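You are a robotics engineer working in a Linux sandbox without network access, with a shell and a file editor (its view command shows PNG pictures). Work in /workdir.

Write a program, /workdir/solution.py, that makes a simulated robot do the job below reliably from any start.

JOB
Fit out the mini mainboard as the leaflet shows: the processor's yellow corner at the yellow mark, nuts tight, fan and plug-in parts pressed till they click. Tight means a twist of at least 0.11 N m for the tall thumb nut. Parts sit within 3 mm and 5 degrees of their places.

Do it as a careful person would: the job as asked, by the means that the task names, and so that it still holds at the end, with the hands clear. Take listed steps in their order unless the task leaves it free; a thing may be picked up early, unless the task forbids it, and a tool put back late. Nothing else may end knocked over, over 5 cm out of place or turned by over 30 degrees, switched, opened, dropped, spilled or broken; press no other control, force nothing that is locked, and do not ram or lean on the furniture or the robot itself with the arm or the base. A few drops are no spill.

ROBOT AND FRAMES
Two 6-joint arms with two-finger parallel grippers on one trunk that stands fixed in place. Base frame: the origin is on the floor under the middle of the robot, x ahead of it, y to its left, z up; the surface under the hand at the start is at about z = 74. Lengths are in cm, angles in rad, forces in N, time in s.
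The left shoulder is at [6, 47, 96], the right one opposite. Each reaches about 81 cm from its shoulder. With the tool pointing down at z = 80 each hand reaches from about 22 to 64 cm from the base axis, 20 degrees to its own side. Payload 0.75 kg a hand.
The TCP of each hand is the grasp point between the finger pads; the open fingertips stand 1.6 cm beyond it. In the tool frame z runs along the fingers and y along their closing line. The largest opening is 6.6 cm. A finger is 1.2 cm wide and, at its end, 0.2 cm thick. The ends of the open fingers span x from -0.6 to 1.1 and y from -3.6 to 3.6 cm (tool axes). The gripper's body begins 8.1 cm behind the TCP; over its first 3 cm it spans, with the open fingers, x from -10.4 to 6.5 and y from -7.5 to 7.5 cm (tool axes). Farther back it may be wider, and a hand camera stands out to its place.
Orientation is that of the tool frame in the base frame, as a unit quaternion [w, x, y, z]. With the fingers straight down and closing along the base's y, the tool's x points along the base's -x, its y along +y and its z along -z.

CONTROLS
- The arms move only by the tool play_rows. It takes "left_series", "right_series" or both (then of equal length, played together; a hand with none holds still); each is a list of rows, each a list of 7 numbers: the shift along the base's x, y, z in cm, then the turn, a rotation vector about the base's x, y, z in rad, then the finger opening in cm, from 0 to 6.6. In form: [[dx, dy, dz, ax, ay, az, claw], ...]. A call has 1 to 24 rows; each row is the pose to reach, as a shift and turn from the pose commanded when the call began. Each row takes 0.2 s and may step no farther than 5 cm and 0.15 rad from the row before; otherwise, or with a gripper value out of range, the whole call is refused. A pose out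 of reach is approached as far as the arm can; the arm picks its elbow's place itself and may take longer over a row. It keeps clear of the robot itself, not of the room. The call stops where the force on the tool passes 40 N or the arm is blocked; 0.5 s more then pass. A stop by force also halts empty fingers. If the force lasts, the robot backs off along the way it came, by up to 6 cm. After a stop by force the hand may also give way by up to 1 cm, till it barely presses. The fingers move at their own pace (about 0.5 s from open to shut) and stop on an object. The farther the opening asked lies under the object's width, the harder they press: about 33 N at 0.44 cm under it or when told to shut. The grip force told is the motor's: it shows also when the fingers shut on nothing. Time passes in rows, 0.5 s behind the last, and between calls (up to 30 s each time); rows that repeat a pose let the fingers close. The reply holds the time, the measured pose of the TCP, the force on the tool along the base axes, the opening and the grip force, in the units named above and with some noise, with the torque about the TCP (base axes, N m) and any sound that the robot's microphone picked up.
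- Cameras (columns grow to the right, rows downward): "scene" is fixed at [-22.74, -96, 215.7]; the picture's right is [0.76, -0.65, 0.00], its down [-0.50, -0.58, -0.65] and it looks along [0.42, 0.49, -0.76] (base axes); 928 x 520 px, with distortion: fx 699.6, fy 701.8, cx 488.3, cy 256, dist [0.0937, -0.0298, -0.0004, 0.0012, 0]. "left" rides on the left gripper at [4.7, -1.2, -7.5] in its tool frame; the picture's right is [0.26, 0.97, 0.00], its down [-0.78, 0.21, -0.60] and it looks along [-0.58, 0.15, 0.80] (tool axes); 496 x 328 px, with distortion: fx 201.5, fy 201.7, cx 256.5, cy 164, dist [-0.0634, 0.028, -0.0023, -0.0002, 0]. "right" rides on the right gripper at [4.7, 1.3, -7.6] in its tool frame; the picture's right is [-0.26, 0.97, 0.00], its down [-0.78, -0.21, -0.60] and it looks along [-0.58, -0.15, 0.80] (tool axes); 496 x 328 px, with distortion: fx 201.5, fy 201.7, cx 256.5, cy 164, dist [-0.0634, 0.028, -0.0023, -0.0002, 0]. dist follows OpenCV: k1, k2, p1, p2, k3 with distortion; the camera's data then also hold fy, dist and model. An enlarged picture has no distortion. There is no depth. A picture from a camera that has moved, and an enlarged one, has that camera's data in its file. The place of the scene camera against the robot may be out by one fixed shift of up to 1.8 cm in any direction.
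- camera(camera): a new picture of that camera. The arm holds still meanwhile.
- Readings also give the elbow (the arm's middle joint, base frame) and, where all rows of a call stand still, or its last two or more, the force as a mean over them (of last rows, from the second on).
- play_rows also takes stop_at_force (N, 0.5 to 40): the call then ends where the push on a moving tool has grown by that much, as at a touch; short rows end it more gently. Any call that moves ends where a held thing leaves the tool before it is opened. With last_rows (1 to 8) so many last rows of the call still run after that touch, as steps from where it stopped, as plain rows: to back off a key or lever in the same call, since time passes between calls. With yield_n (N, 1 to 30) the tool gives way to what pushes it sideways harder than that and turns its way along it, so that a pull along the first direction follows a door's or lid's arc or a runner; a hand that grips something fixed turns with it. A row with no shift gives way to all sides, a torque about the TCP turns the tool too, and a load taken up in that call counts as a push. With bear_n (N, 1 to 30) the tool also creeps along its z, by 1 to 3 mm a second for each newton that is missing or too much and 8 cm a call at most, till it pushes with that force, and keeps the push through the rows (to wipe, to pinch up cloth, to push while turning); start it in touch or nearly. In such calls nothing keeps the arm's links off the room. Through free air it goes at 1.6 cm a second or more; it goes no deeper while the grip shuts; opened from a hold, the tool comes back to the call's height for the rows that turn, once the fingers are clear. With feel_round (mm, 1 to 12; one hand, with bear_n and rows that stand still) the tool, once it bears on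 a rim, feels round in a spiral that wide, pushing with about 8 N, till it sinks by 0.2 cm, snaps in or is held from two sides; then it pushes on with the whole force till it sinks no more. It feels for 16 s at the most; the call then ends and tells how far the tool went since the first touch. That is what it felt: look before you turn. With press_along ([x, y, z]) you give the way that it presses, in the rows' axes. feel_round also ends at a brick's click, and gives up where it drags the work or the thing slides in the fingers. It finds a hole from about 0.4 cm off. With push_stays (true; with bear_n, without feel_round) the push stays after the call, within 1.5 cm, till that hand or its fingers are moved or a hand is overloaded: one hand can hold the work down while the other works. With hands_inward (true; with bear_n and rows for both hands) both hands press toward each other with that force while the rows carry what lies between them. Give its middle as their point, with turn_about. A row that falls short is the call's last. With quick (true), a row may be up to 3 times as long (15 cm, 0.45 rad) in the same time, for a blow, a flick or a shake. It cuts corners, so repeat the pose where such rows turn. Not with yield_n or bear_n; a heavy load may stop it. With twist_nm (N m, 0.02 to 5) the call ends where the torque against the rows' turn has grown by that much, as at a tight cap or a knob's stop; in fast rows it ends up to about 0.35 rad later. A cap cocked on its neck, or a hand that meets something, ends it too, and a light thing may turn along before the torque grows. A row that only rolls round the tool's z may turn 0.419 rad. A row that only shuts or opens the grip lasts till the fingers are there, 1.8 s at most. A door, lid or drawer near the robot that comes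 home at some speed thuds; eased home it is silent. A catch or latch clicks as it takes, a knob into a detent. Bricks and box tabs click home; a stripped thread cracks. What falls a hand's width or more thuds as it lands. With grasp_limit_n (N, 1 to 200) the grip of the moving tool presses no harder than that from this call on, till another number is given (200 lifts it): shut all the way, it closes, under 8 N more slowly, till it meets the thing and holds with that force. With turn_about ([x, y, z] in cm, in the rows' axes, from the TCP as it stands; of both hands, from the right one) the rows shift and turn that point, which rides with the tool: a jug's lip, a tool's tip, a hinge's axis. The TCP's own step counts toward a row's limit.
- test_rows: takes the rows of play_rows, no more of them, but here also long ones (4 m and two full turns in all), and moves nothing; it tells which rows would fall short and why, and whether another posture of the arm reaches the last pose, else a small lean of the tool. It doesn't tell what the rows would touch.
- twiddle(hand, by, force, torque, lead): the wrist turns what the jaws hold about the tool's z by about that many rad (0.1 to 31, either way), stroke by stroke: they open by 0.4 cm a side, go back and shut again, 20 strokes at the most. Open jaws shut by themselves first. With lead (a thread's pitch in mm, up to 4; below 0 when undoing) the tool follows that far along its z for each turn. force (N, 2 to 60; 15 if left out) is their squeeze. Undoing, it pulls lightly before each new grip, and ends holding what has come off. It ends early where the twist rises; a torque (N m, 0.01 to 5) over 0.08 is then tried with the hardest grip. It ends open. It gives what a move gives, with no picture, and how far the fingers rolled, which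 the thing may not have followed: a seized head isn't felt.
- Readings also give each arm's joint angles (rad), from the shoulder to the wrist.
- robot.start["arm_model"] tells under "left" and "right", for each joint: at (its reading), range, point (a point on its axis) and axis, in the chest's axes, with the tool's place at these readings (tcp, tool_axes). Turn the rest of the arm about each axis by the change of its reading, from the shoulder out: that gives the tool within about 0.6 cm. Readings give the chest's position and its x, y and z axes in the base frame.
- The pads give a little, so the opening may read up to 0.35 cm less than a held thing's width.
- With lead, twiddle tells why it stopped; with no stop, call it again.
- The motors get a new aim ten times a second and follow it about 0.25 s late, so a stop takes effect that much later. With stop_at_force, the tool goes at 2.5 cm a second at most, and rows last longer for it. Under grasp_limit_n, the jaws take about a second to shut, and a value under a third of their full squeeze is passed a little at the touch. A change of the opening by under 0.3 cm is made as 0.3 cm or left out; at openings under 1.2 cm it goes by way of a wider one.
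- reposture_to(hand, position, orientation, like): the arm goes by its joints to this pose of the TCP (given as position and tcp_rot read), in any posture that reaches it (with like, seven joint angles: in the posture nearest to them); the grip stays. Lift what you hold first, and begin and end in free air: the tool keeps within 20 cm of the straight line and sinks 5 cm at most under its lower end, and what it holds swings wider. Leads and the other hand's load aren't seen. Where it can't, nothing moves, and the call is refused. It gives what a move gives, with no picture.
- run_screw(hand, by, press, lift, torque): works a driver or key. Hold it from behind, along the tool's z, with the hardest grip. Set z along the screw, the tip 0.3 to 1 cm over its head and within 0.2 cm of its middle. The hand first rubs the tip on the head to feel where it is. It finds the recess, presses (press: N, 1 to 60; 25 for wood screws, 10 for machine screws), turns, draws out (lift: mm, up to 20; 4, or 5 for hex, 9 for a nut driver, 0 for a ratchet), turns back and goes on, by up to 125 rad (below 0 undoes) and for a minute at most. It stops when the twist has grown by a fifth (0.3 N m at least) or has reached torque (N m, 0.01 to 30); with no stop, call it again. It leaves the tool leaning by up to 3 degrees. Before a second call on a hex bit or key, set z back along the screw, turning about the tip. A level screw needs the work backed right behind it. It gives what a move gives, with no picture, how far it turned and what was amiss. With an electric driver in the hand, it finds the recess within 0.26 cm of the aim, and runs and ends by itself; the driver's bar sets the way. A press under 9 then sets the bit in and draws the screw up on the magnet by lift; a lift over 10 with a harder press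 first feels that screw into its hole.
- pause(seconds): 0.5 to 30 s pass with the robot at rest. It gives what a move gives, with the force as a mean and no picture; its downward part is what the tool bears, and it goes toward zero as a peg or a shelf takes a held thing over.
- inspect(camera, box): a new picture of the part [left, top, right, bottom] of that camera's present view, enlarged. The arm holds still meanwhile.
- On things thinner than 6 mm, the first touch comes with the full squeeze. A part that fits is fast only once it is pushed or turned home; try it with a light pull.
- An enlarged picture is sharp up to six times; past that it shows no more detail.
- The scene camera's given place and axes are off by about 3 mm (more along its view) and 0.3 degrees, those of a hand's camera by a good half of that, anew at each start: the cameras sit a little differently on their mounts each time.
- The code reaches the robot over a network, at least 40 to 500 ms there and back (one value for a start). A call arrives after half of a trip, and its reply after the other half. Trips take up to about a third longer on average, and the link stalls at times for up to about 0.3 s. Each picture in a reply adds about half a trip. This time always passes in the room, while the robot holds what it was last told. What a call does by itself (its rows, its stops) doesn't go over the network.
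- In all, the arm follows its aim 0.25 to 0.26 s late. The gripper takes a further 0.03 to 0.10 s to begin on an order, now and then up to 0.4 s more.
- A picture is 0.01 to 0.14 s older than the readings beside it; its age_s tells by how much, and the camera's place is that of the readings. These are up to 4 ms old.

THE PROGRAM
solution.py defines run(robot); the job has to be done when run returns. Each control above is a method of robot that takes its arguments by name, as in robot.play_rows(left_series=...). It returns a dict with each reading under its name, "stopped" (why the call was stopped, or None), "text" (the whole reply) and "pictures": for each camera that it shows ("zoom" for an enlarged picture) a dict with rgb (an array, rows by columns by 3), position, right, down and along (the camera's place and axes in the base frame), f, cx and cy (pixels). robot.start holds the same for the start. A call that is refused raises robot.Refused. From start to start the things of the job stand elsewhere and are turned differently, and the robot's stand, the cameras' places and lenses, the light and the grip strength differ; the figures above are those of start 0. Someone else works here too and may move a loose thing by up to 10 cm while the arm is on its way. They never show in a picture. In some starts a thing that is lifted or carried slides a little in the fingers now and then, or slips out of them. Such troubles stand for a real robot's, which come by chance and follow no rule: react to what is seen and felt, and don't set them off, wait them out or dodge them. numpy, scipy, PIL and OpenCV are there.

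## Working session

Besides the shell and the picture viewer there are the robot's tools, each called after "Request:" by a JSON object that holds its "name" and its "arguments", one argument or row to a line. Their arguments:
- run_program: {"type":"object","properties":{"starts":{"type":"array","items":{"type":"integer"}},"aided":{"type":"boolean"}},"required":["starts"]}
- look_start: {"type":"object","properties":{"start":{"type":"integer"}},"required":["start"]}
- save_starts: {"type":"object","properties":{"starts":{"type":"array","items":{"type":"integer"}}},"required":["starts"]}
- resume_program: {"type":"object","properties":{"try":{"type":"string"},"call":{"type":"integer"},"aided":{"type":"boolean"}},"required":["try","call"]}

Start 0 reads:
time: 0.0
left_position: [27.14, 10.02, 106.91]
left_tcp_rot: [-0.006, 0.002, 1.0, 0.01]
left_force: [0.0, -0.5, -0.6]
left_torque: [0.0, 0.0, 0.02]
left_width: 6.6
left_grasp_force: 0.0
left_joint angles: [1.051, 0.251, 0.0, 1.208, 0.002, 1.705, 1.045]
left_elbow: [12.6, 35.49, 123.6]
right_position: [37.18, -18.99, 101.61]
right_tcp_rot: [-0.007, -0.003, 1.0, -0.006]
right_force: [-0.2, 0.4, 0.3]
right_torque: [-0.02, 0.02, 0.02]
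right_width: 6.6
right_grasp_force: 0.0
right_joint angles: [0.731, 0.222, 0.0, 1.429, 0.0, 1.511, 0.726]
right_elbow: [15.2, -38.69, 124.0]
chest position: [0.01, -0.01, 95.98]
chest axes: [[1.0, 0.0004, 0.0], [-0.0004, 1.0, 0.0], [0.0, 0.0, 1.0]]
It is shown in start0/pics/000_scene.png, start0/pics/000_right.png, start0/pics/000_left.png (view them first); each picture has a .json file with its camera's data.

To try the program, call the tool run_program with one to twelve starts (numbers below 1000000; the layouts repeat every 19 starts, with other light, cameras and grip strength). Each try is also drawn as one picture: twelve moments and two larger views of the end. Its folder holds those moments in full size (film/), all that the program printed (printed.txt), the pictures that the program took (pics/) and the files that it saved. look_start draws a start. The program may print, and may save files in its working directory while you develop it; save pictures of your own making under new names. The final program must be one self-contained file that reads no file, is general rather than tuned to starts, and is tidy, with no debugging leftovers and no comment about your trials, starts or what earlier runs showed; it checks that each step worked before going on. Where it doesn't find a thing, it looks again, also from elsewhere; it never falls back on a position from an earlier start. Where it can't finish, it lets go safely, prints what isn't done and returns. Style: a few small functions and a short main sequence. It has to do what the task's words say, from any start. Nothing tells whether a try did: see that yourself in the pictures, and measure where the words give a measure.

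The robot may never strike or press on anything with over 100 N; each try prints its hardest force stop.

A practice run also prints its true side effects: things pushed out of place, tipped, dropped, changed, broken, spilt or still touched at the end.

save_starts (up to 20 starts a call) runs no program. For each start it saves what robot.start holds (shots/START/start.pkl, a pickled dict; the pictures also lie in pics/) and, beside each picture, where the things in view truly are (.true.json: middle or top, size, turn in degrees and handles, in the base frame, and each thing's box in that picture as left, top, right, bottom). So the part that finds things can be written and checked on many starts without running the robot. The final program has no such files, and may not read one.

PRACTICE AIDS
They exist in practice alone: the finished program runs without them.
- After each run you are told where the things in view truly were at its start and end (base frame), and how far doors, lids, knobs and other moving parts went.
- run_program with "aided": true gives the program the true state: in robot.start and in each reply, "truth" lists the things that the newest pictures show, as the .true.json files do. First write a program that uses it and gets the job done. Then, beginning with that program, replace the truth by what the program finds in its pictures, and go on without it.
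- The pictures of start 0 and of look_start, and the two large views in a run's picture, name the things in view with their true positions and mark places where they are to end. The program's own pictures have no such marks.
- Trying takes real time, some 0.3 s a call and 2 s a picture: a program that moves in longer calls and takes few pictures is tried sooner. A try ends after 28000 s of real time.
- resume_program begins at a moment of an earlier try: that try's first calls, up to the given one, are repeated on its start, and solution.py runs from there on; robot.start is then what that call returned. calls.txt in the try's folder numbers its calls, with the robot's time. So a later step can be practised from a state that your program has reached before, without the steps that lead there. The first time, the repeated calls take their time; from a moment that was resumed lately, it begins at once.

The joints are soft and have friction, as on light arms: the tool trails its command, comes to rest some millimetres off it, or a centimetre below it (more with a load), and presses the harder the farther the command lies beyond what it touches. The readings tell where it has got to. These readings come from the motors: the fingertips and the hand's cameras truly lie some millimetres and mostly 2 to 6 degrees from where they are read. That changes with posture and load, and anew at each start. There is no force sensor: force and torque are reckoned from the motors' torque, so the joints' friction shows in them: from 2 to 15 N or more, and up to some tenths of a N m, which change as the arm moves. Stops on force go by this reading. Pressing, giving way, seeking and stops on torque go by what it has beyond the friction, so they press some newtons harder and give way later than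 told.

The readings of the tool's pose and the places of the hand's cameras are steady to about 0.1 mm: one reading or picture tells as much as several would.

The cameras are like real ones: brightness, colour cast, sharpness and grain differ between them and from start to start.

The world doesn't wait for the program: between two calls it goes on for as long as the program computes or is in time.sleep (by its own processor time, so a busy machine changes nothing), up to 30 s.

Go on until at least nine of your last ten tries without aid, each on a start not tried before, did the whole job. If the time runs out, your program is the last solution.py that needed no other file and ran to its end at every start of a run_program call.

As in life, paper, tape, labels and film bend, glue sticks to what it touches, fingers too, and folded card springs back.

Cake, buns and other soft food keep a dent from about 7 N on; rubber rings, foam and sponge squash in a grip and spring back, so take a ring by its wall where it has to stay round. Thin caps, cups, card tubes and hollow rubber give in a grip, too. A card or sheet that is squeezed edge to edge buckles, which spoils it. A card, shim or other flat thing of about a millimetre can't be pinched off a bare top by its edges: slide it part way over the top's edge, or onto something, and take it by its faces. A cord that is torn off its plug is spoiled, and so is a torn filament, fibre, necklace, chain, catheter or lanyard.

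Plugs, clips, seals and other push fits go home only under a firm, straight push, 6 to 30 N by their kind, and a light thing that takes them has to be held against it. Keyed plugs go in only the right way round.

```bash
cd /workdir; ls -laR . | head -50; for f in start0/pics/*.json; do echo $f; cat $f; echo; done; nproc; free -g; python3 -c "import cv2, scipy, numpy; print(cv2.__version__, scipy.__version__, numpy.__version__)"
```

```text
.:
total 16
drwxr-xr-x  4 agent agent 4096 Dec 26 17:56 .
drwxr-xr-x 22 root  root  4096 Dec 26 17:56 ..
drwxr-xr-x  2 agent agent 4096 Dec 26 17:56 pics
drwxr-xr-x  3 agent agent 4096 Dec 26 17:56 start0

./pics:
total 8
drwxr-xr-x 2 agent agent 4096 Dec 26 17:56 .
drwxr-xr-x 4 agent agent 4096 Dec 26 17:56 ..

./start0:
total 12
drwxr-xr-x 3 agent agent 4096 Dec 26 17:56 .
drwxr-xr-x 4 agent agent 4096 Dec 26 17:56 ..
drwxr-xr-x 2 agent agent 4096 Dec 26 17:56 pics

./start0/pics:
total 1192
drwxr-xr-x 2 agent agent   4096 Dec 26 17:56 .
drwxr-xr-x 3 agent agent   4096 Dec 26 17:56 ..
-rw-r--r-- 1 agent agent    272 Jan  1  1970 000_left.json
-rw-r--r-- 1 agent agent 224994 Jan  1  1970 000_left.png
-rw-r--r-- 1 agent agent    276 Jan  1  1970 000_right.json
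-rw-r--r-- 1 agent agent 273044 Jan  1  1970 000_right.png
-rw-r--r-- 1 agent agent    275 Jan  1  1970 000_scene.json
-rw-r--r-- 1 agent agent 699180 Jan  1  1970 000_scene.png
start0/pics/000_left.json
{"position": [22.55, 8.66, 114.52], "right": [-0.2523, 0.9674, 0.0227], "down": [0.7846, 0.1909, 0.59], "along": [0.5663, 0.1667, -0.8071], "f": 201.5, "cx": 256.5, "cy": 164.0, "fy": 201.7, "dist": [-0.0634, 0.028, -0.0023, -0.0002, 0], "model": "radial", "age_s": 0.018}
start0/pics/000_right.json
{"position": [32.52, -17.64, 109.17], "right": [0.2513, 0.9678, -0.0152], "down": [0.7861, -0.195, 0.5865], "along": [0.5646, -0.1593, -0.8098], "f": 201.5, "cx": 256.5, "cy": 164.0, "fy": 201.7, "dist": [-0.0634, 0.028, -0.0023, -0.0002, 0], "model": "radial", "age_s": 0.04}
start0/pics/000_scene.json
{"position": [-22.74, -96.0, 215.7], "right": [0.7564, -0.6542, 0.0], "down": [-0.4986, -0.5765, -0.6473], "along": [0.4234, 0.4896, -0.7623], "f": 699.6, "cx": 488.3, "cy": 256.0, "fy": 701.8, "dist": [0.0937, -0.0298, -0.0004, 0.0012, 0], "model": "radial", "age_s": 0.046}
2
               total        used        free      shared  buff/cache   available
Mem:               3           0           3           0           0           3
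Swap:              0           0           0
4.12.0 1.16.1 2.3.5
```

View /workdir/start0/pics/000_scene.png

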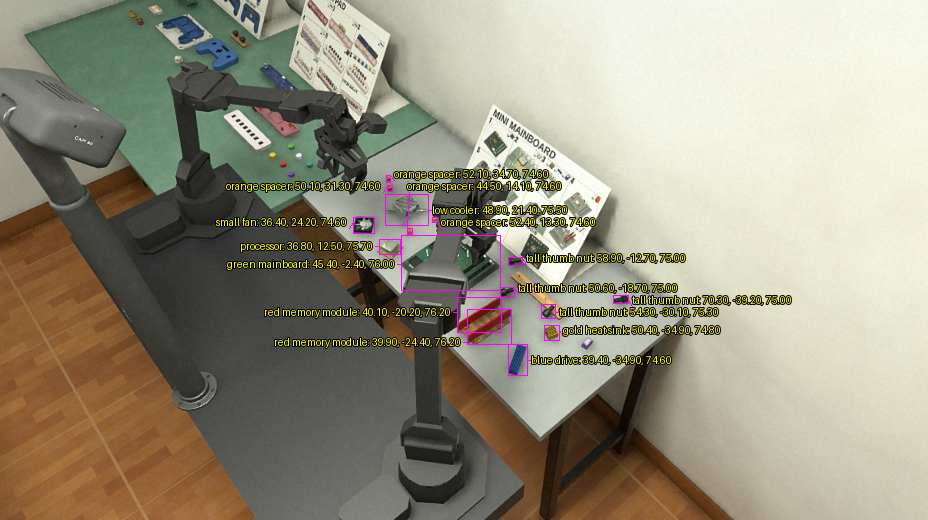

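View /workdir/start0/pics/000_right.png

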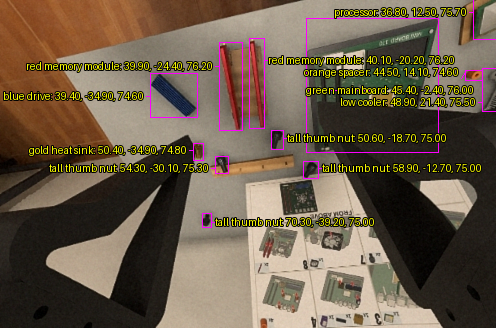

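View /workdir/start0/pics/000_left.png

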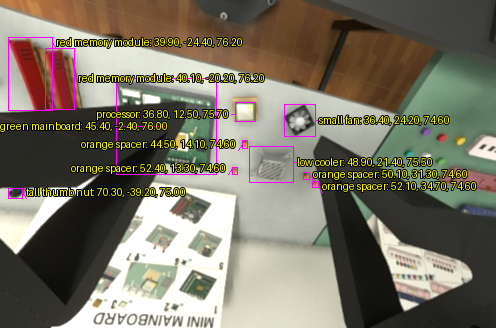

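Request:
{"name": "save_starts", "arguments": {
  "starts": [0,1,2,3,4,5,6,7,8,9,10,11,12,13,14,15,16,17,18]
}}

```text
shots/0: start.pkl, pics/000_scene.true.json, pics/000_right.true.json, pics/000_left.true.json
shots/1: start.pkl, pics/000_scene.true.json, pics/000_right.true.json, pics/000_left.true.json
shots/2: start.pkl, pics/000_scene.true.json, pics/000_right.true.json, pics/000_left.true.json
shots/3: start.pkl, pics/000_scene.true.json, pics/000_right.true.json, pics/000_left.true.json
shots/4: start.pkl, pics/000_scene.true.json, pics/000_right.true.json, pics/000_left.true.json
shots/5: start.pkl, pics/000_scene.true.json, pics/000_right.true.json, pics/000_left.true.json
shots/6: start.pkl, pics/000_scene.true.json, pics/000_right.true.json, pics/000_left.true.json
shots/7: start.pkl, pics/000_scene.true.json, pics/000_right.true.json, pics/000_left.true.json
shots/8: start.pkl, pics/000_scene.true.json, pics/000_right.true.json, pics/000_left.true.json
shots/9: start.pkl, pics/000_scene.true.json, pics/000_right.true.json, pics/000_left.true.json
shots/10: start.pkl, pics/000_scene.true.json, pics/000_right.true.json, pics/000_left.true.json
shots/11: start.pkl, pics/000_scene.true.json, pics/000_right.true.json, pics/000_left.true.json
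shots/12: start.pkl, pics/000_scene.true.json, pics/000_right.true.json, pics/000_left.true.json
shots/13: start.pkl, pics/000_scene.true.json, pics/000_right.true.json, pics/000_left.true.json
shots/14: start.pkl, pics/000_scene.true.json, pics/000_right.true.json, pics/000_left.true.json
shots/15: start.pkl, pics/000_scene.true.json, pics/000_right.true.json, pics/000_left.true.json
shots/16: start.pkl, pics/000_scene.true.json, pics/000_right.true.json, pics/000_left.true.json
shots/17: start.pkl, pics/000_scene.true.json, pics/000_right.true.json, pics/000_left.true.json
shots/18: start.pkl, pics/000_scene.true.json, pics/000_right.true.json, pics/000_left.true.json
```

Request:
{"name": "look_start", "arguments": {
  "start": 1
}}

```text
time: 0.0
left_position: [37.98, 17.31, 98.56]
left_tcp_rot: [-0.009, 0.002, 1.0, 0.008]
left_force: [-1.0, -0.1, -0.8]
left_torque: [-0.05, -0.03, 0.03]
left_width: 6.59
left_grasp_force: 0.0
left_joint angles: [0.749, 0.295, 0.0, 1.422, 0.002, 1.447, 0.744]
left_elbow: [16.6, 37.21, 123.0]
right_position: [33.48, -11.08, 99.89]
right_tcp_rot: [-0.007, -0.002, 1.0, -0.009]
right_force: [0.0, 0.0, 0.0]
right_torque: [-0.02, 0.02, -0.01]
right_width: 6.59
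right_grasp_force: 0.0
right_joint angles: [0.918, 0.346, 0.0, 1.304, 0.002, 1.515, 0.913]
right_elbow: [15.6, -34.51, 122.19]
chest position: [0.02, -0.0, 95.99]
chest axes: [[1.0, 0.0, 0.0], [0.0, 1.0, 0.0], [0.0, 0.0, 1.0]]
pictures: runs/002_start1/pics/000_scene.png, runs/002_start1/pics/000_right.png, runs/002_start1/pics/000_left.png
```

```bash
cd /workdir; cat shots/0/pics/000_scene.true.json; echo; python3 -c "
import pickle
s=pickle.load(open('shots/0/start.pkl','rb'))
for k,v in s.items():
    if k=='pictures':
        for c,p in v.items(): print(c,{kk:(vv if kk!='rgb' else vv.shape) for kk,vv in p.items()})
    else: print(k,repr(v))
"; ls shots/0 shots/0/pics
```

```text
{"time_s": 0.0, "things": [{"name": "green mainboard", "centre": [45.4, -2.4, 76.0], "size": [18.6, 18.6, 4.0], "yaw": -87.0, "tilt": 0, "foot_top_z": [74.0, 78.0], "box": [401, 235, 500, 290]}, {"name": "processor", "centre": [36.8, 12.5, 75.7], "size": [3.8, 3.8, 0.6], "yaw": -75.0, "tilt": 0, "foot_top_z": [75.4, 76.0], "box": [379, 239, 400, 254]}, {"name": "low cooler", "centre": [48.9, 21.4, 75.5], "size": [8.9, 8.8, 3.0], "yaw": 1.0, "tilt": 0, "foot_top_z": [74.0, 77.0], "box": [385, 194, 428, 225]}, {"name": "orange spacer", "centre": [52.4, 13.3, 74.6], "size": [1.2, 1.2, 1.2], "yaw": 4.0, "tilt": 0, "foot_top_z": [74.0, 75.2], "box": [432, 217, 437, 222]}, {"name": "orange spacer", "centre": [44.5, 14.1, 74.6], "size": [1.2, 1.2, 1.2], "yaw": 160.0, "tilt": 0, "foot_top_z": [74.0, 75.2], "box": [407, 228, 412, 234]}, {"name": "orange spacer", "centre": [50.1, 31.3, 74.6], "size": [1.2, 1.2, 1.2], "yaw": -96.0, "tilt": 0, "foot_top_z": [74.0, 75.2], "box": [387, 185, 392, 191]}, {"name": "orange spacer", "centre": [52.1, 34.7, 74.6], "size": [1.2, 1.2, 1.2], "yaw": -126.0, "tilt":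 0, "foot_top_z": [74.0, 75.2], "box": [386, 175, 390, 182]}, {"name": "tall thumb nut", "centre": [58.9, -12.7, 75.0], "size": [2.0, 2.0, 3.3], "yaw": -123.0, "tilt": 90, "foot_top_z": [73.7, 76.3], "box": [508, 257, 522, 265]}, {"name": "tall thumb nut", "centre": [50.6, -18.7, 75.0], "size": [2.0, 2.0, 3.3], "yaw": -22.0, "tilt": 90, "foot_top_z": [74.0, 76.0], "box": [500, 287, 514, 297]}, {"name": "tall thumb nut", "centre": [54.3, -30.1, 75.3], "size": [2.0, 2.0, 3.3], "yaw": -173.0, "tilt": 100, "foot_top_z": [74.0, 76.5], "box": [541, 304, 555, 318]}, {"name": "tall thumb nut", "centre": [70.3, -39.2, 75.0], "size": [2.0, 2.0, 3.3], "yaw": 154.0, "tilt": 90, "foot_top_z": [74.0, 76.0], "box": [613, 295, 628, 303]}, {"name": "red memory module", "centre": [40.1, -20.2, 76.2], "size": [0.7, 13.3, 3.3], "yaw": -93.0, "tilt": 0, "foot_top_z": [74.6, 77.9], "box": [457, 297, 501, 332]}, {"name": "red memory module", "centre": [39.9, -24.4, 76.2], "size": [0.7, 13.3, 3.3], "yaw": -93.0, "tilt": 0, "foot_top_z": [74.6, 77.9], "box": [467, 309, 511, 344]}, {"name": "small fan", "centre": [36.4, 24.2, 74.6], "size": [5.0, 5.0, 1.2], "yaw": -43.0, "tilt": 0, "foot_top_z": [74.0, 75.2], "box": [353, 217, 374, 233]}, {"name": "blue drive", "centre": [39.4, -34.9, 74.6], "size": [8.0, 2.2, 1.2], "yaw": -149.0, "tilt": 0, "foot_top_z": [74.0, 75.2], "box": [508, 344, 527, 375]}, {"name": "gold heat sink", "centre": [50.4, -34.9, 74.8], "size": [2.6, 2.6, 1.7], "yaw": -109.0, "tilt": 0, "foot_top_z": [74.0, 75.7], "box": [544, 325, 559, 340]}]}
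stopped None
text 'time: 0.0\nleft_position: [27.14, 10.02, 106.91]\nleft_tcp_rot: [-0.006, 0.002, 1.0, 0.01]\nleft_force: [0.0, -0.5, -0.6]\nleft_torque: [0.0, 0.0, 0.02]\nleft_width: 6.6\nleft_grasp_force: 0.0\nleft_joint angles: [1.051, 0.251, 0.0, 1.208, 0.002, 1.705, 1.045]\nleft_elbow: [12.6, 35.49, 123.6]\nright_position: [37.18, -18.99, 101.61]\nright_tcp_rot: [-0.007, -0.003, 1.0, -0.006]\nright_force: [-0.2, 0.4, 0.3]\nright_torque: [-0.02, 0.02, 0.02]\nright_width: 6.6\nright_grasp_force: 0.0\nright_joint angles: [0.731, 0.222, 0.0, 1.429, 0.0, 1.511, 0.726]\nright_elbow: [15.2, -38.69, 124.0]\nchest position: [0.01, -0.01, 95.98]\nchest axes: [[1.0, 0.0004, 0.0], [-0.0004, 1.0, 0.0], [0.0, 0.0, 1.0]]'
time 0.0
left_position [27.14, 10.02, 106.91]
left_tcp_rot [-0.006, 0.002, 1.0, 0.01]
left_force [0.0, -0.5, -0.6]
left_torque [0.0, 0.0, 0.02]
left_width 6.6
left_grasp_force 0.0
left_joint angles [1.051, 0.251, 0.0, 1.208, 0.002, 1.705, 1.045]
left_elbow [12.6, 35.49, 123.6]
right_position [37.18, -18.99, 101.61]
right_tcp_rot [-0.007, -0.003, 1.0, -0.006]
right_force [-0.2, 0.4, 0.3]
right_torque [-0.02, 0.02, 0.02]
right_width 6.6
right_grasp_force 0.0
right_joint angles [0.731, 0.222, 0.0, 1.429, 0.0, 1.511, 0.726]
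right_elbow [15.2, -38.69, 124.0]
chest position [0.01, -0.01, 95.98]
chest axes [[1.0, 0.0004, 0.0], [-0.0004, 1.0, 0.0], [0.0, 0.0, 1.0]]
scene {'position': array([-22.74, -96.  , 215.7 ]), 'right': array([ 0.7564, -0.6542,  0.    ]), 'down': array([-0.4986, -0.5765, -0.6473]), 'along': array([ 0.4234,  0.4896, -0.7623]), 'f': 699.6, 'cx': 488.3, 'cy': 256.0, 'fy': 701.8, 'dist': array([ 0.0937, -0.0298, -0.0004,  0.0012,  0.    ]), 'model': 'radial', 'age_s': 0.046, 'rgb': (520, 928, 3)}
right {'position': array([ 32.52, -17.64, 109.17]), 'right': array([ 0.2513,  0.9678, -0.0152]), 'down': array([ 0.7861, -0.195 ,  0.5865]), 'along': array([ 0.5646, -0.1593, -0.8098]), 'f': 201.5, 'cx': 256.5, 'cy': 164.0, 'fy': 201.7, 'dist': array([-0.0634,  0.028 , -0.0023, -0.0002,  0.    ]), 'model': 'radial', 'age_s': 0.04, 'rgb': (328, 496, 3)}
left {'position': array([ 22.55,   8.66, 114.52]), 'right': array([-0.2523,  0.9674,  0.0227]), 'down': array([0.7846, 0.1909, 0.59  ]), 'along': array([ 0.5663,  0.1667, -0.8071]), 'f': 201.5, 'cx': 256.5, 'cy': 164.0, 'fy': 201.7, 'dist': array([-0.0634,  0.028 , -0.0023, -0.0002,  0.    ]), 'model': 'radial', 'age_s': 0.018, 'rgb': (328, 496, 3)}
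arm_model {'left': {'at': [1.05034, 0.25185, 0.0, 1.20829, 0.00244, 1.70431, 1.04615], 'range': [[-3.05433, 3.05433], [-1.81514, 1.22173], [0.0, 0.0], [0.03491, 3.10669], [-3.05433, 3.05433], [-1.8326, 2.19911], [-3.05433, 3.05433]], 'point': [[6.0, 47.0, -4.8], [6.0, 47.0, 0.0], [6.0, 47.0, 0.0], [12.58, 35.51, 27.57], [22.47, 18.26, 29.78], [27.41, 9.64, 30.89], [27.27, 9.84, 20.41]], 'axis': [[0.0, 0.0, -1.0], [0.8676, 0.4972, 0.0], [0.0, 0.0, 0.0], [0.8676, 0.4972, 0.0], [-0.4942, 0.8623, -0.1105], [0.8678, 0.497, -0.0024], [0.0134, -0.0186, 0.9997]], 'slides': [False, False, False, False, False, False, False], 'tcp': [27.15, 10.01, 10.92], 'tool_axes': [[-0.9999, 0.0037, 0.0126], [0.0039, 0.9998, 0.0186], [-0.0126, 0.0186, -0.9997]]}, 'right': {'at': [0.73147, 0.22113, 0.0, 1.42908, 0.0007, 1.51163, 0.72658], 'range': [[-3.05433, 3.05433], [-1.81514, 1.22173], [0.0, 0.0], [0.03491, 3.10669], [-3.05433, 3.05433], [-1.8326, 2.19911], [-3.05433, 3.05433]], 'point': [[6.0, -47.0, -4.81], [6.0, -47.0, 0.0], [6.0, -47.0, 0.0], [15.22, -38.73, 27.96], [30.06, -25.41, 26.38], [37.47, -18.75, 25.58], [37.31, -18.88, 15.11]], 'axis': [[0.0, 0.0, 1.0], [-0.668, 0.7442, 0.0], [0.0, 0.0, 0.0], [-0.668, 0.7442, 0.0], [0.7418, 0.6659, -0.0793], [-0.6679, 0.7442, 0.0008], [-0.0155, -0.0129, -0.9998]], 'slides': [False, False, False, False, False, False, False], 'tcp': [37.17, -19.01, 5.61], 'tool_axes': [[-0.9999, -0.004, 0.0148], [-0.0042, 0.9999, -0.0128], [-0.0147, -0.0129, -0.9998]]}}
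shots/0:
pics
start.pkl

shots/0/pics:
000_left.json
000_left.png
000_left.true.json
000_right.json
000_right.png
000_right.true.json
000_scene.json
000_scene.png
000_scene.true.json
```

View /workdir/runs/002_start1/pics/000_scene.png

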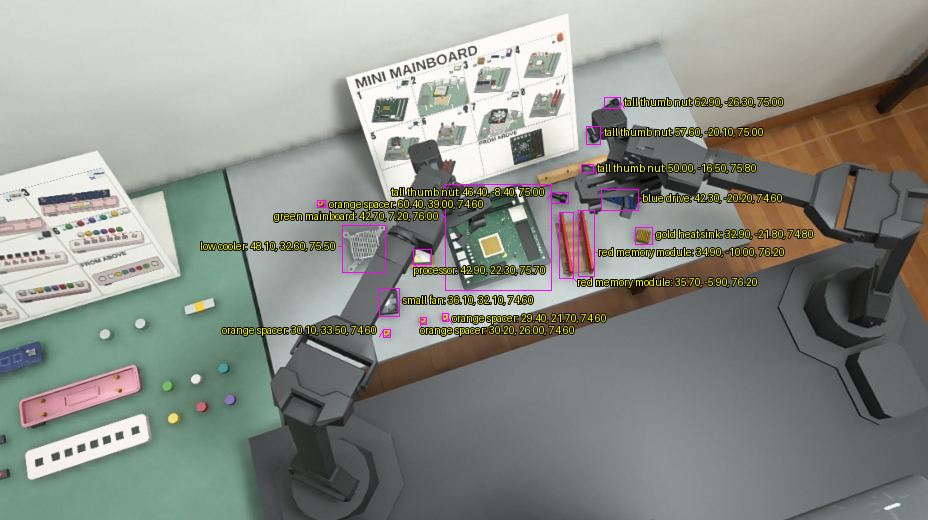

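```bash
cd /workdir; mkdir -p tmp; cat > tools_m.py <<'E'
import pickle, json, numpy as np, cv2
def load(i): return pickle.load(open(f'shots/{i}/start.pkl','rb'))
def truth(i):
    out={}
    for c in ('scene','left','right'):
        for t in json.load(open(f'shots/{i}/pics/000_{c}.true.json'))['things']:
            out[(t['name'],tuple(t['centre']))]=t
    return list(out.values())
E
python3 -c "
from tools_m import *
for k in range(0,19,6):
    ims=[]
    for i in range(k,min(k+6,19)):
        s=load(i); im=s['pictures']['scene']['rgb'].copy(); 
        im=cv2.resize(im,(928,520)); cv2.putText(im,str(i),(10,40),0,1.3,(255,0,0),3); ims.append(im)
    while len(ims)<6: ims.append(ims[0]*0)
    cv2.imwrite(f'tmp/m{k}.png',np.vstack([np.hstack(ims[j:j+2]) for j in (0,2,4)])[...,::-1])
for i in range(19):
    s=load(i); p=s['pictures']
    print(i,p['scene']['position'],p['scene']['f'],p['scene']['rgb'].shape,p['left']['f'],p['left']['rgb'].shape,s['left_position'],s['right_position'],s['chest position'], s['arm_model']['left']['point'][1])
for i in range(19):
    print(i)
    for t in truth(i): print('   ',t['name'],t['centre'],t['size'],t['yaw'],t['tilt'],t['foot_top_z'], {k:v for k,v in t.items() if k not in ('name','centre','size','yaw','tilt','foot_top_z','box')} or '')
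" > tmp/all.txt; head -130 tmp/all.txt
```

```text
0 [-22.74 -96.   215.7 ] 699.6 (520, 928, 3) 201.5 (328, 496, 3) [27.14, 10.02, 106.91] [37.18, -18.99, 101.61] [0.01, -0.01, 95.98] [6.0, 47.0, 0.0]
1 [ -1.61  22.36 210.66] 699.6 (520, 928, 3) 201.5 (328, 496, 3) [37.98, 17.31, 98.56] [33.48, -11.08, 99.89] [0.02, -0.0, 95.99] [6.0, 47.0, 0.0]
2 [ 19.14 -77.59 113.78] 699.6 (520, 928, 3) 201.5 (328, 496, 3) [37.22, 18.89, 98.49] [34.33, -7.67, 100.68] [0.0, -0.02, 95.98] [6.0, 47.0, 0.0]
3 [  5.36  76.76 120.3 ] 699.6 (520, 928, 3) 201.5 (328, 496, 3) [34.25, 8.47, 97.49] [40.82, -28.85, 98.01] [-0.01, -0.01, 95.99] [6.0, 47.0, 0.0]
4 [  8.1   16.72 174.55] 653.9 (520, 928, 3) 201.5 (328, 496, 3) [39.42, 13.47, 97.04] [37.44, -18.3, 100.39] [0.0, -0.01, 96.0] [6.0, 47.0, 0.0]
5 [-34.82 -97.62 199.52] 699.6 (520, 928, 3) 201.5 (328, 496, 3) [34.32, 8.09, 99.91] [39.19, -21.15, 100.18] [-0.03, -0.01, 96.01] [6.0, 47.0, 0.0]
6 [-17.26 -43.06 154.33] 699.6 (520, 928, 3) 201.5 (328, 496, 3) [31.25, 16.61, 104.39] [39.43, -13.22, 95.07] [-0.01, -0.0, 96.01] [6.0, 47.0, 0.0]
7 [ -5.8   79.66 141.17] 666.8 (520, 928, 3) 201.5 (328, 496, 3) [33.66, 10.71, 101.6] [31.83, -15.35, 102.78] [-0.0, 0.01, 96.0] [6.0, 47.0, 0.0]
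8 [ 17.25  23.01 180.85] 595.7 (520, 928, 3) 201.5 (328, 496, 3) [32.85, 13.19, 100.66] [40.61, -21.98, 97.23] [0.01, -0.0, 96.0] [6.0, 47.0, 0.0]
9 [  1.98  84.71 114.82] 695.4 (520, 928, 3) 201.5 (328, 496, 3) [33.2, 12.13, 102.23] [27.32, -9.37, 107.39] [-0.01, 0.01, 96.01] [6.0, 47.0, 0.0]
10 [ -59.78 -113.11  183.23] 699.6 (520, 928, 3) 201.5 (328, 496, 3) [35.21, -0.34, 97.77] [41.61, -42.9, 104.65] [-0.0, -0.02, 96.0] [6.0, 47.0, 0.0]
11 [ -41.66 -127.93  176.07] 699.6 (520, 928, 3) 201.5 (328, 496, 3) [34.08, 9.33, 103.42] [34.13, -24.14, 106.41] [-0.01, 0.0, 95.99] [6.0, 47.0, 0.0]
12 [ -5.6  -80.19 181.93] 699.6 (520, 928, 3) 201.5 (328, 496, 3) [28.93, 0.77, 104.94] [36.83, -36.43, 97.45] [0.0, -0.01, 95.99] [6.0, 47.0, 0.0]
13 [ 10.23  72.27 133.13] 563.4 (520, 928, 3) 201.5 (328, 496, 3) [32.01, 15.04, 105.97] [36.83, -19.58, 99.51] [-0.01, -0.01, 95.99] [6.0, 47.0, 0.0]
14 [ 13.    81.   136.08] 604.1 (520, 928, 3) 201.5 (328, 496, 3) [31.65, 15.92, 102.57] [42.46, -23.54, 97.5] [-0.0, -0.0, 96.01] [6.0, 47.0, 0.0]
15 [  6.23  80.09 114.74] 697.5 (520, 928, 3) 201.5 (328, 496, 3) [34.19, 8.78, 97.06] [31.05, -16.9, 105.44] [-0.0, -0.0, 96.02] [6.0, 47.0, 0.0]
16 [ 16.86  74.14 105.89] 699.6 (520, 928, 3) 201.5 (328, 496, 3) [34.19, 8.62, 97.53] [35.96, -33.05, 98.0] [-0.0, -0.01, 96.01] [6.0, 47.0, 0.0]
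17 [ -5.74   8.88 211.58] 699.6 (520, 928, 3) 201.5 (328, 496, 3) [35.0, 22.8, 106.84] [33.37, -11.33, 98.78] [-0.01, 0.01, 95.99] [6.0, 47.0, 0.0]
18 [  7.14   1.49 174.95] 629.0 (520, 928, 3) 201.5 (328, 496, 3) [33.17, 12.36, 103.21] [43.9, -23.46, 97.3] [0.0, -0.0, 96.0] [6.0, 47.0, 0.0]
0
    green mainboard [45.4, -2.4, 76.0] [18.6, 18.6, 4.0] -87.0 0 [74.0, 78.0] 
    processor [36.8, 12.5, 75.7] [3.8, 3.8, 0.6] -75.0 0 [75.4, 76.0] 
    low cooler [48.9, 21.4, 75.5] [8.9, 8.8, 3.0] 1.0 0 [74.0, 77.0] 
    orange spacer [52.4, 13.3, 74.6] [1.2, 1.2, 1.2] 4.0 0 [74.0, 75.2] 
    orange spacer [44.5, 14.1, 74.6] [1.2, 1.2, 1.2] 160.0 0 [74.0, 75.2] 
    orange spacer [50.1, 31.3, 74.6] [1.2, 1.2, 1.2] -96.0 0 [74.0, 75.2] 
    orange spacer [52.1, 34.7, 74.6] [1.2, 1.2, 1.2] -126.0 0 [74.0, 75.2] 
    tall thumb nut [58.9, -12.7, 75.0] [2.0, 2.0, 3.3] -123.0 90 [73.7, 76.3] 
    tall thumb nut [50.6, -18.7, 75.0] [2.0, 2.0, 3.3] -22.0 90 [74.0, 76.0] 
    tall thumb nut [54.3, -30.1, 75.3] [2.0, 2.0, 3.3] -173.0 100 [74.0, 76.5] 
    tall thumb nut [70.3, -39.2, 75.0] [2.0, 2.0, 3.3] 154.0 90 [74.0, 76.0] 
    red memory module [40.1, -20.2, 76.2] [0.7, 13.3, 3.3] -93.0 0 [74.6, 77.9] 
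    red memory module [39.9, -24.4, 76.2] [0.7, 13.3, 3.3] -93.0 0 [74.6, 77.9] 
    small fan [36.4, 24.2, 74.6] [5.0, 5.0, 1.2] -43.0 0 [74.0, 75.2] 
    blue drive [39.4, -34.9, 74.6] [8.0, 2.2, 1.2] -149.0 0 [74.0, 75.2] 
    gold heat sink [50.4, -34.9, 74.8] [2.6, 2.6, 1.7] -109.0 0 [74.0, 75.7] 
1
    green mainboard [42.7, 7.2, 76.0] [18.6, 18.6, 4.0] 1.0 0 [74.0, 78.0] 
    processor [42.9, 22.3, 75.7] [3.8, 3.8, 0.6] -107.0 0 [75.4, 76.0] 
    low cooler [48.1, 32.6, 75.5] [8.9, 8.8, 3.0] 84.0 0 [74.0, 77.0] 
    orange spacer [30.2, 26.0, 74.6] [1.2, 1.2, 1.2] 93.0 0 [74.0, 75.2] 
    orange spacer [60.4, 39.0, 74.6] [1.2, 1.2, 1.2] -14.0 0 [74.0, 75.2] 
    orange spacer [30.1, 33.5, 74.6] [1.2, 1.2, 1.2] -79.0 0 [74.0, 75.2] 
    orange spacer [29.4, 21.7, 74.6] [1.2, 1.2, 1.2] 93.0 0 [74.0, 75.2] 
    tall thumb nut [46.4, -8.4, 75.0] [2.0, 2.0, 3.3] 53.0 90 [74.0, 76.0] 
    tall thumb nut [50.0, -16.5, 75.8] [2.0, 2.0, 3.3] -71.0 90 [74.8, 76.8] 
    tall thumb nut [57.6, -20.1, 75.0] [2.0, 2.0, 3.3] 8.0 90 [74.0, 76.0] 
    tall thumb nut [62.9, -26.3, 75.0] [2.0, 2.0, 3.3] 103.0 90 [74.0, 76.0] 
    red memory module [35.7, -5.9, 76.2] [0.7, 13.3, 3.3] -101.0 0 [74.6, 77.9] 
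    red memory module [34.9, -10.0, 76.2] [0.7, 13.3, 3.3] -101.0 0 [74.6, 77.9] 
    small fan [36.1, 32.1, 74.6] [5.0, 5.0, 1.2] -101.0 0 [74.0, 75.2] 
    blue drive [42.3, -20.2, 74.6] [8.0, 2.2, 1.2] -128.0 0 [74.0, 75.2] 
    gold heat sink [32.9, -21.8, 74.8] [2.6, 2.6, 1.7] -123.0 0 [74.0, 75.7] 
2
    green mainboard [52.6, 6.0, 76.0] [18.6, 18.6, 4.0] -93.0 0 [74.0, 78.0] 
    processor [43.0, 26.4, 75.7] [3.8, 3.8, 0.6] -65.0 0 [75.4, 76.0] 
    low cooler [53.2, 22.2, 75.5] [8.9, 8.8, 3.0] -86.0 0 [74.0, 77.0] 
    orange spacer [44.6, 32.3, 74.6] [1.2, 1.2, 1.2] 66.0 0 [74.0, 75.2] 
    orange spacer [66.5, 36.1, 74.6] [1.2, 1.2, 1.2] 152.0 0 [74.0, 75.2] 
    orange spacer [42.9, 41.9, 74.6] [1.2, 1.2, 1.2] 2.0 0 [74.0, 75.2] 
    orange spacer [40.1, 5.7, 74.6] [1.2, 1.2, 1.2] -154.0 0 [74.0, 75.2] 
    tall thumb nut [59.2, -7.9, 75.3] [2.0, 2.0, 3.3] 165.0 100 [74.0, 76.5] 
    tall thumb nut [61.2, -12.1, 76.4] [2.0, 2.0, 3.3] -90.0 0 [74.8, 78.1] 
    tall thumb nut [55.4, -16.9, 75.0] [2.0, 2.0, 3.3] 53.0 90 [74.0, 76.0] 
    tall thumb nut [56.9, -32.7, 75.0] [2.0, 2.0, 3.3] 44.0 90 [74.0, 76.0] 
    red memory module [47.7, -6.9, 76.2] [0.7, 13.3, 3.3] -90.0 0 [74.6, 77.9] 
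    red memory module [47.7, -11.1, 76.2] [0.7, 13.3, 3.3] -90.0 0 [74.6, 77.9] 
    small fan [52.0, 34.0, 74.6] [5.0, 5.0, 1.2] 107.0 0 [74.0, 75.2] 
    blue drive [46.3, -23.6, 74.6] [8.0, 2.2, 1.2] -2.0 0 [74.0, 75.2] 
    gold heat sink [43.8, 19.8, 74.8] [2.6, 2.6, 1.7] 152.0 0 [74.0, 75.7] 
3
    green mainboard [37.5, -0.7, 76.0] [18.6, 18.6, 4.0] -84.0 0 [74.0, 78.0] 
    processor [31.1, 18.0, 75.7] [3.8, 3.8, 0.6] -71.0 0 [75.4, 76.0] 
    low cooler [41.1, 16.9, 75.5] [8.9, 8.8, 3.0] -9.0 0 [74.0, 77.0] 
    orange spacer [24.9, 1.3, 74.6] [1.2, 1.2, 1.2] -104.0 0 [74.0, 75.2] 
    orange spacer [24.1, 10.8, 74.6] [1.2, 1.2, 1.2] -150.0 0 [74.0, 75.2] 
    orange spacer [31.9, 24.6, 74.6] [1.2, 1.2, 1.2] -136.0 0 [74.0, 75.2] 
    orange spacer [29.9, 28.7, 74.6] [1.2, 1.2, 1.2] -167.0 0 [74.0, 75.2] 
    tall thumb nut [43.4, -16.9, 75.0] [2.0, 2.0, 3.3] -93.0 90 [74.0, 76.0] 
    tall thumb nut [46.2, -22.1, 76.4] [2.0, 2.0, 3.3] -90.0 0 [74.8, 78.1] 
    tall thumb nut [52.0, -28.8, 75.0] [2.0, 2.0, 3.3] 164.0 90 [74.0, 76.0] 
    tall thumb nut [57.8, -34.0, 75.0] [2.0, 2.0, 3.3] 10.0 90 [74.0, 76.0] 
    red memory module [32.8, -16.2, 76.2] [0.7, 13.3, 3.3] -86.0 0 [74.6, 77.9] 
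    red memory module [33.0, -20.3, 76.2] [0.7, 13.3, 3.3] -86.0 0 [74.6, 77.9] 
    small fan [41.8, 27.0, 74.6] [5.0, 5.0, 1.2] -61.0 0 [74.0, 75.2] 
    blue drive [28.2, -37.5, 74.6] [8.0, 2.2, 1.2] -7.0 0 [74.0, 75.2] 
    gold heat sink [53.8, -38.9, 74.8] [2.6, 2.6, 1.7] -92.0 0 [74.0, 75.7] 
4
    green mainboard [40.8, 2.9, 76.0] [18.6, 18.6, 4.0] -92.0 0 [74.0, 78.0] 
    processor [30.9, 19.0, 75.7] [3.8, 3.8, 0.6] -93.0 0 [75.4, 76.0] 
    low cooler [46.3, 20.5, 75.5] [8.9, 8.8, 3.0] -86.0 0 [74.0, 77.0] 
    orange spacer [46.1, 35.7, 74.6] [1.2, 1.2, 1.2] -87.0 0 [74.0, 75.2] 
    orange spacer [36.5, 41.0, 74.6] [1.2, 1.2, 1.2] -29.0 0 [74.0, 75.2] 
    orange spacer [60.6, 30.0, 74.6] [1.2, 1.2, 1.2] 125.0 0 [74.0, 75.2] 
    orange spacer [38.3, 16.4, 74.6] [1.2, 1.2, 1.2] -101.0 0 [74.0, 75.2] 
    tall thumb nut [46.2, -10.0, 75.0] [2.0, 2.0, 3.3] -21.0 90 [74.0, 76.0] 
    tall thumb nut [49.3, -15.5, 75.3] [2.0, 2.0, 3.3] 130.0 100 [73.9, 76.6] 
    tall thumb nut [68.8, -22.3, 75.0] [2.0, 2.0, 3.3] -33.0 90 [74.0, 76.0] 
    tall thumb nut [50.5, -32.6, 75.0] [2.0, 2.0, 3.3] 174.0 90 [74.0, 76.0] 
    red memory module [35.7, -9.8, 76.2] [0.7, 13.3, 3.3] -92.0 0 [74.6, 77.9] 
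    red memory module [35.6, -14.0, 76.2] [0.7, 13.3, 3.3] -92.0 0 [74.6, 77.9] 
    small fan [37.3, 34.9, 74.6] [5.0, 5.0, 1.2] -148.0 0 [74.0, 75.2] 
    blue drive [33.8, -25.6, 74.6] [8.0, 2.2, 1.2] -75.0 0 [74.0, 75.2] 
    gold heat sink [28.1, -21.5, 74.8] [2.6, 2.6, 1.7] -44.0 0 [74.0, 75.7] 
5
    green mainboard [48.6, -1.4, 76.0] [18.6, 18.6, 4.0] -90.0 0 [74.0, 78.0] 
    processor [35.6, 12.4, 75.7] [3.8, 3.8, 0.6] -78.0 0 [75.4, 76.0] 
    low cooler [51.6, 15.7, 75.5] [8.9, 8.8, 3.0] -86.0 0 [74.0, 77.0] 
    orange spacer [43.4, 18.7, 74.6] [1.2, 1.2, 1.2] -144.0 0 [74.0, 75.2] 
    orange spacer [47.7, 29.0, 74.6] [1.2, 1.2, 1.2] -48.0 0 [74.0, 75.2] 
    orange spacer [36.9, 23.3, 74.6] [1.2, 1.2, 1.2] 134.0 0 [74.0, 75.2] 
    tall thumb nut [56.2, -17.3, 76.4] [2.0, 2.0, 3.3] -90.0 0 [74.8, 78.1] 
    tall thumb nut [52.2, -21.2, 75.0] [2.0, 2.0, 3.3] 25.0 90 [74.0, 76.0] 
    tall thumb nut [51.6, -26.6, 74.9] [2.0, 2.0, 3.3] 146.0 78 [73.4, 76.4] 
    tall thumb nut [52.5, -32.1, 75.0] [2.0, 2.0, 3.3] 122.0 90 [74.0, 76.0] 
    red memory module [41.6, -19.4, 76.2] [0.7, 13.3, 3.3] -79.0 0 [74.6, 77.9] 
    red memory module [42.4, -23.6, 76.2] [0.7, 13.3, 3.3] -79.0 0 [74.6, 77.9] 
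    small fan [48.2, 35.8, 74.6] [5.0, 5.0, 1.2] 42.0 0 [74.0, 75.2] 
    blue drive [38.9, -39.3, 74.6] [8.0, 2.2, 1.2] -115.0 0 [74.0, 75.2] 
    gold heat sink [65.3, -30.6, 74.8] [2.6, 2.6, 1.7] 19.0 0 [74.0, 75.7] 
    purple radio module [39.2, -31.1, 74.7] [1.6, 2.8, 1.3] -161.0 0 [74.0, 75.3] 
6
    green mainboard [42.4, 6.0, 76.0] [18.6, 18.6, 4.0] -94.0 0 [74.0, 78.0] 
    processor [30.6, 26.1, 75.7] [3.8, 3.8, 0.6] -111.0 0 [75.4, 76.0] 
    low cooler [43.1, 27.9, 75.5] [8.9, 8.8, 3.0] -80.0 0 [74.0, 77.0] 
    orange spacer [31.9, 33.0, 74.6] [1.2, 1.2, 1.2] -101.0 0 [74.0, 75.2] 
    orange spacer [51.4, 45.7, 74.6] [1.2, 1.2, 1.2] 52.0 0 [74.0, 75.2] 
    orange spacer [29.3, 16.6, 74.6] [1.2, 1.2, 1.2] 94.0 0 [74.0, 75.2] 
    orange spacer [33.6, 36.7, 74.6] [1.2, 1.2, 1.2] 11.0 0 [74.0, 75.2] 
    tall thumb nut [47.5, -7.8, 75.0] [2.0, 2.0, 3.3] -124.0 90 [74.0, 76.0] 
```

View /workdir/tmp/m0.png

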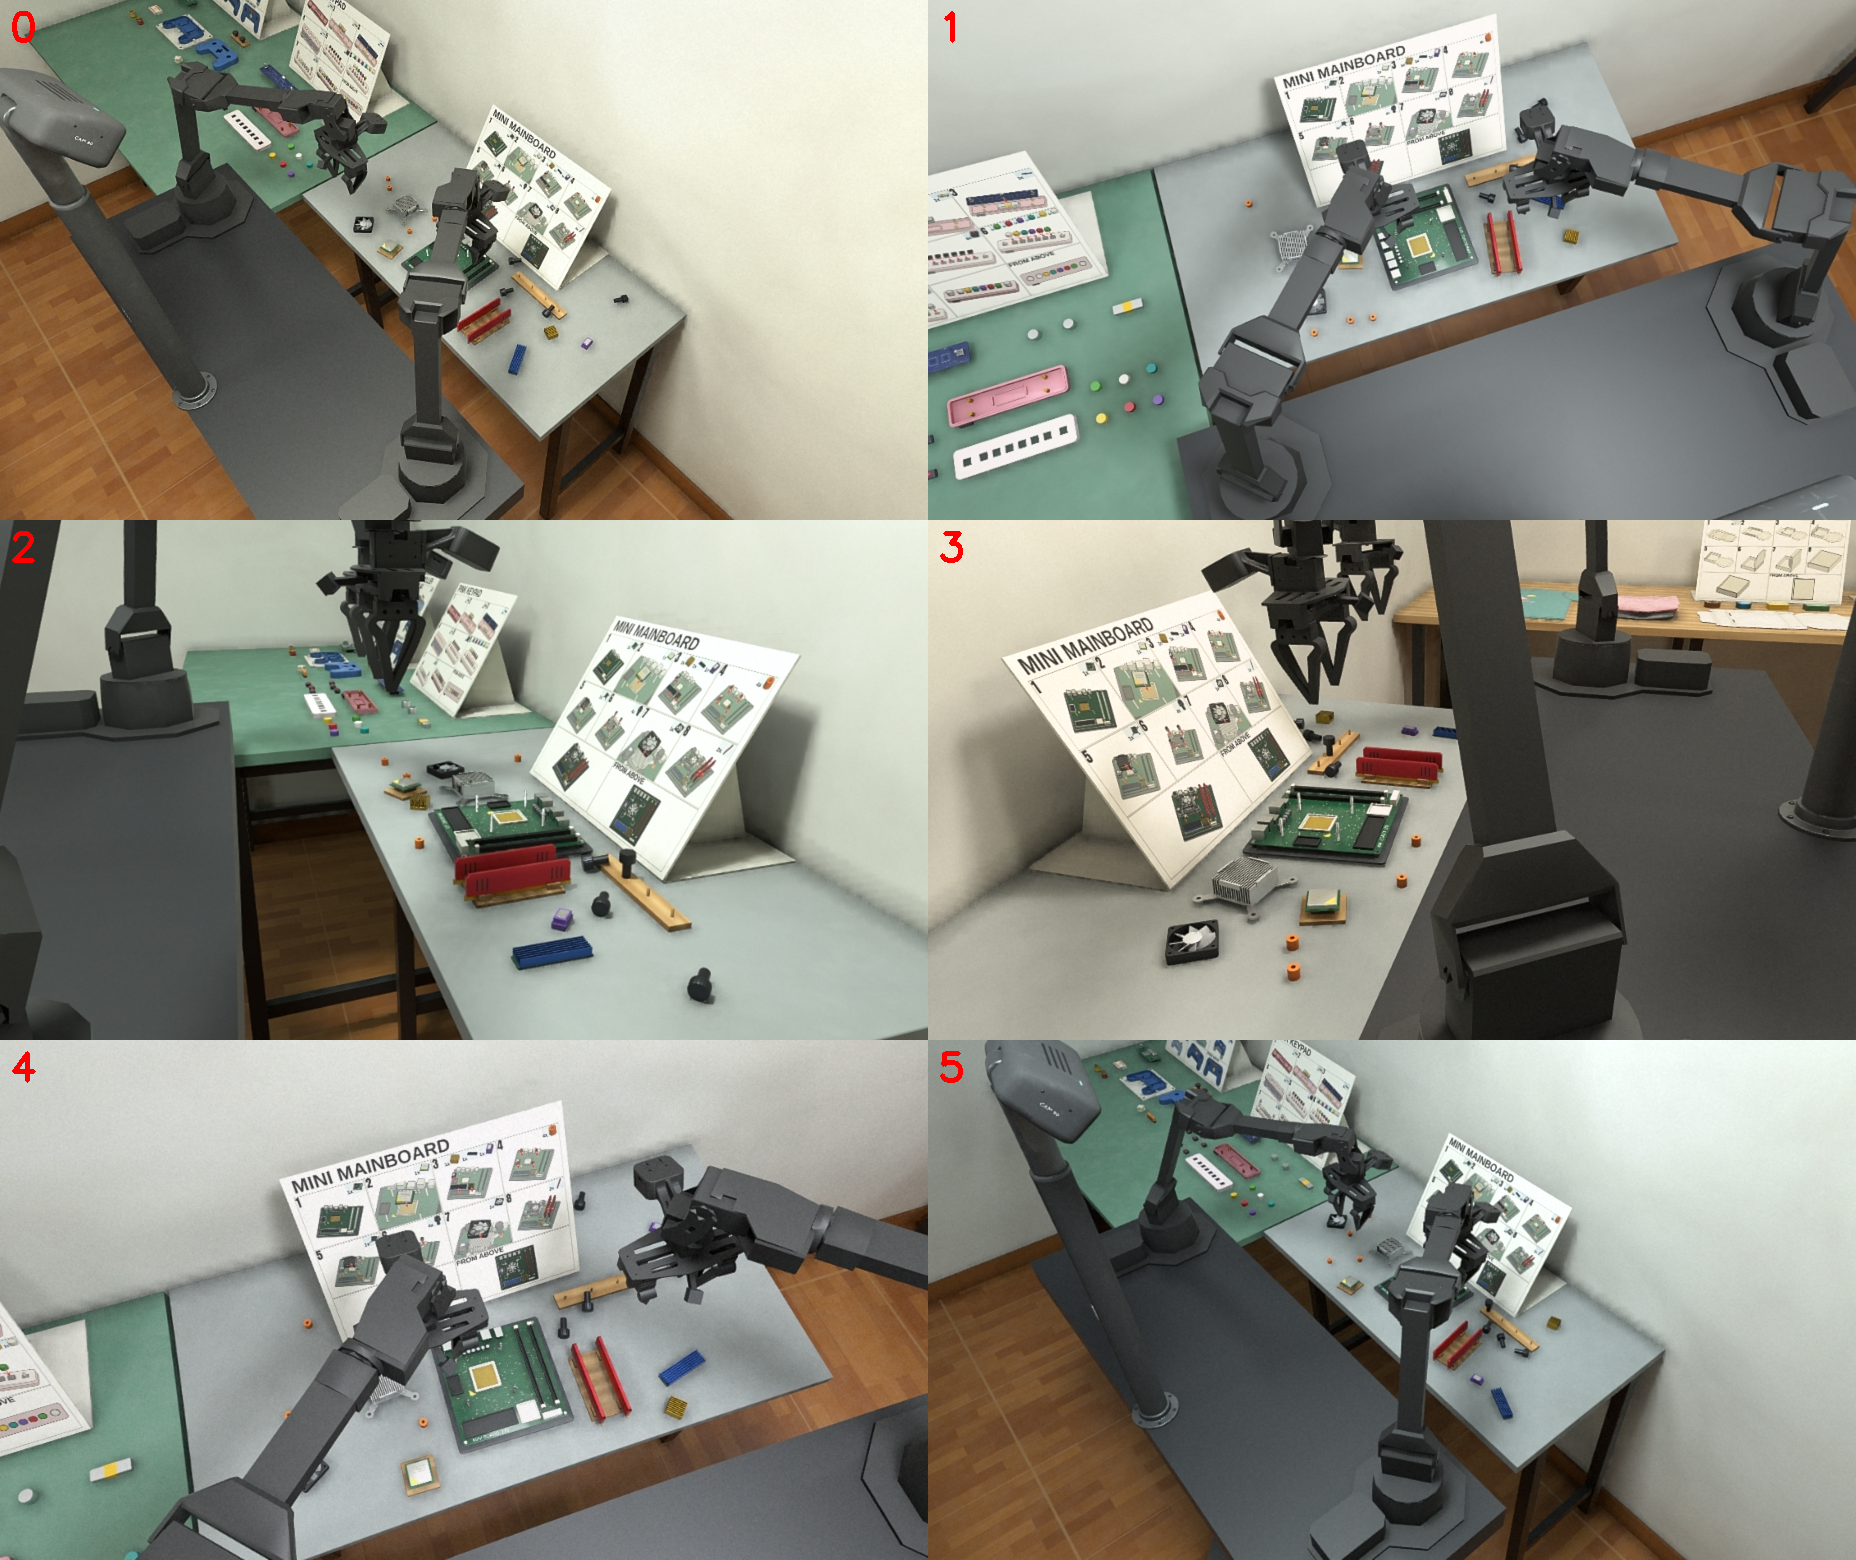

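```bash
cd /workdir; cat > solution.py <<'E'
import numpy as np, cv2
def run(robot):
    def z(cam, box, name):
        r=robot.inspect(camera=cam, box=box); p=r['pictures']['zoom']
        print(name, p['rgb'].shape, p['f'], p['cx'], p['cy'], r['time'])
        cv2.imwrite(name+'.png', p['rgb'][...,::-1])
        return r
    r=z('scene',[60,60,400,380],'leaf')
    print(r['text']); print(r.keys())
    z('scene',[110,130,260,240],'l12')
    z('scene',[210,90,360,200],'l34')
    z('scene',[150,190,290,300],'l56')
    z('scene',[250,140,390,260],'l78')
    z('scene',[220,200,380,330],'lfin')
    z('scene',[305,250,495,360],'board')
    z('scene',[225,320,435,470],'parts')
    z('scene',[350,180,540,280],'parts2')
E
```

```text
(no output)
```

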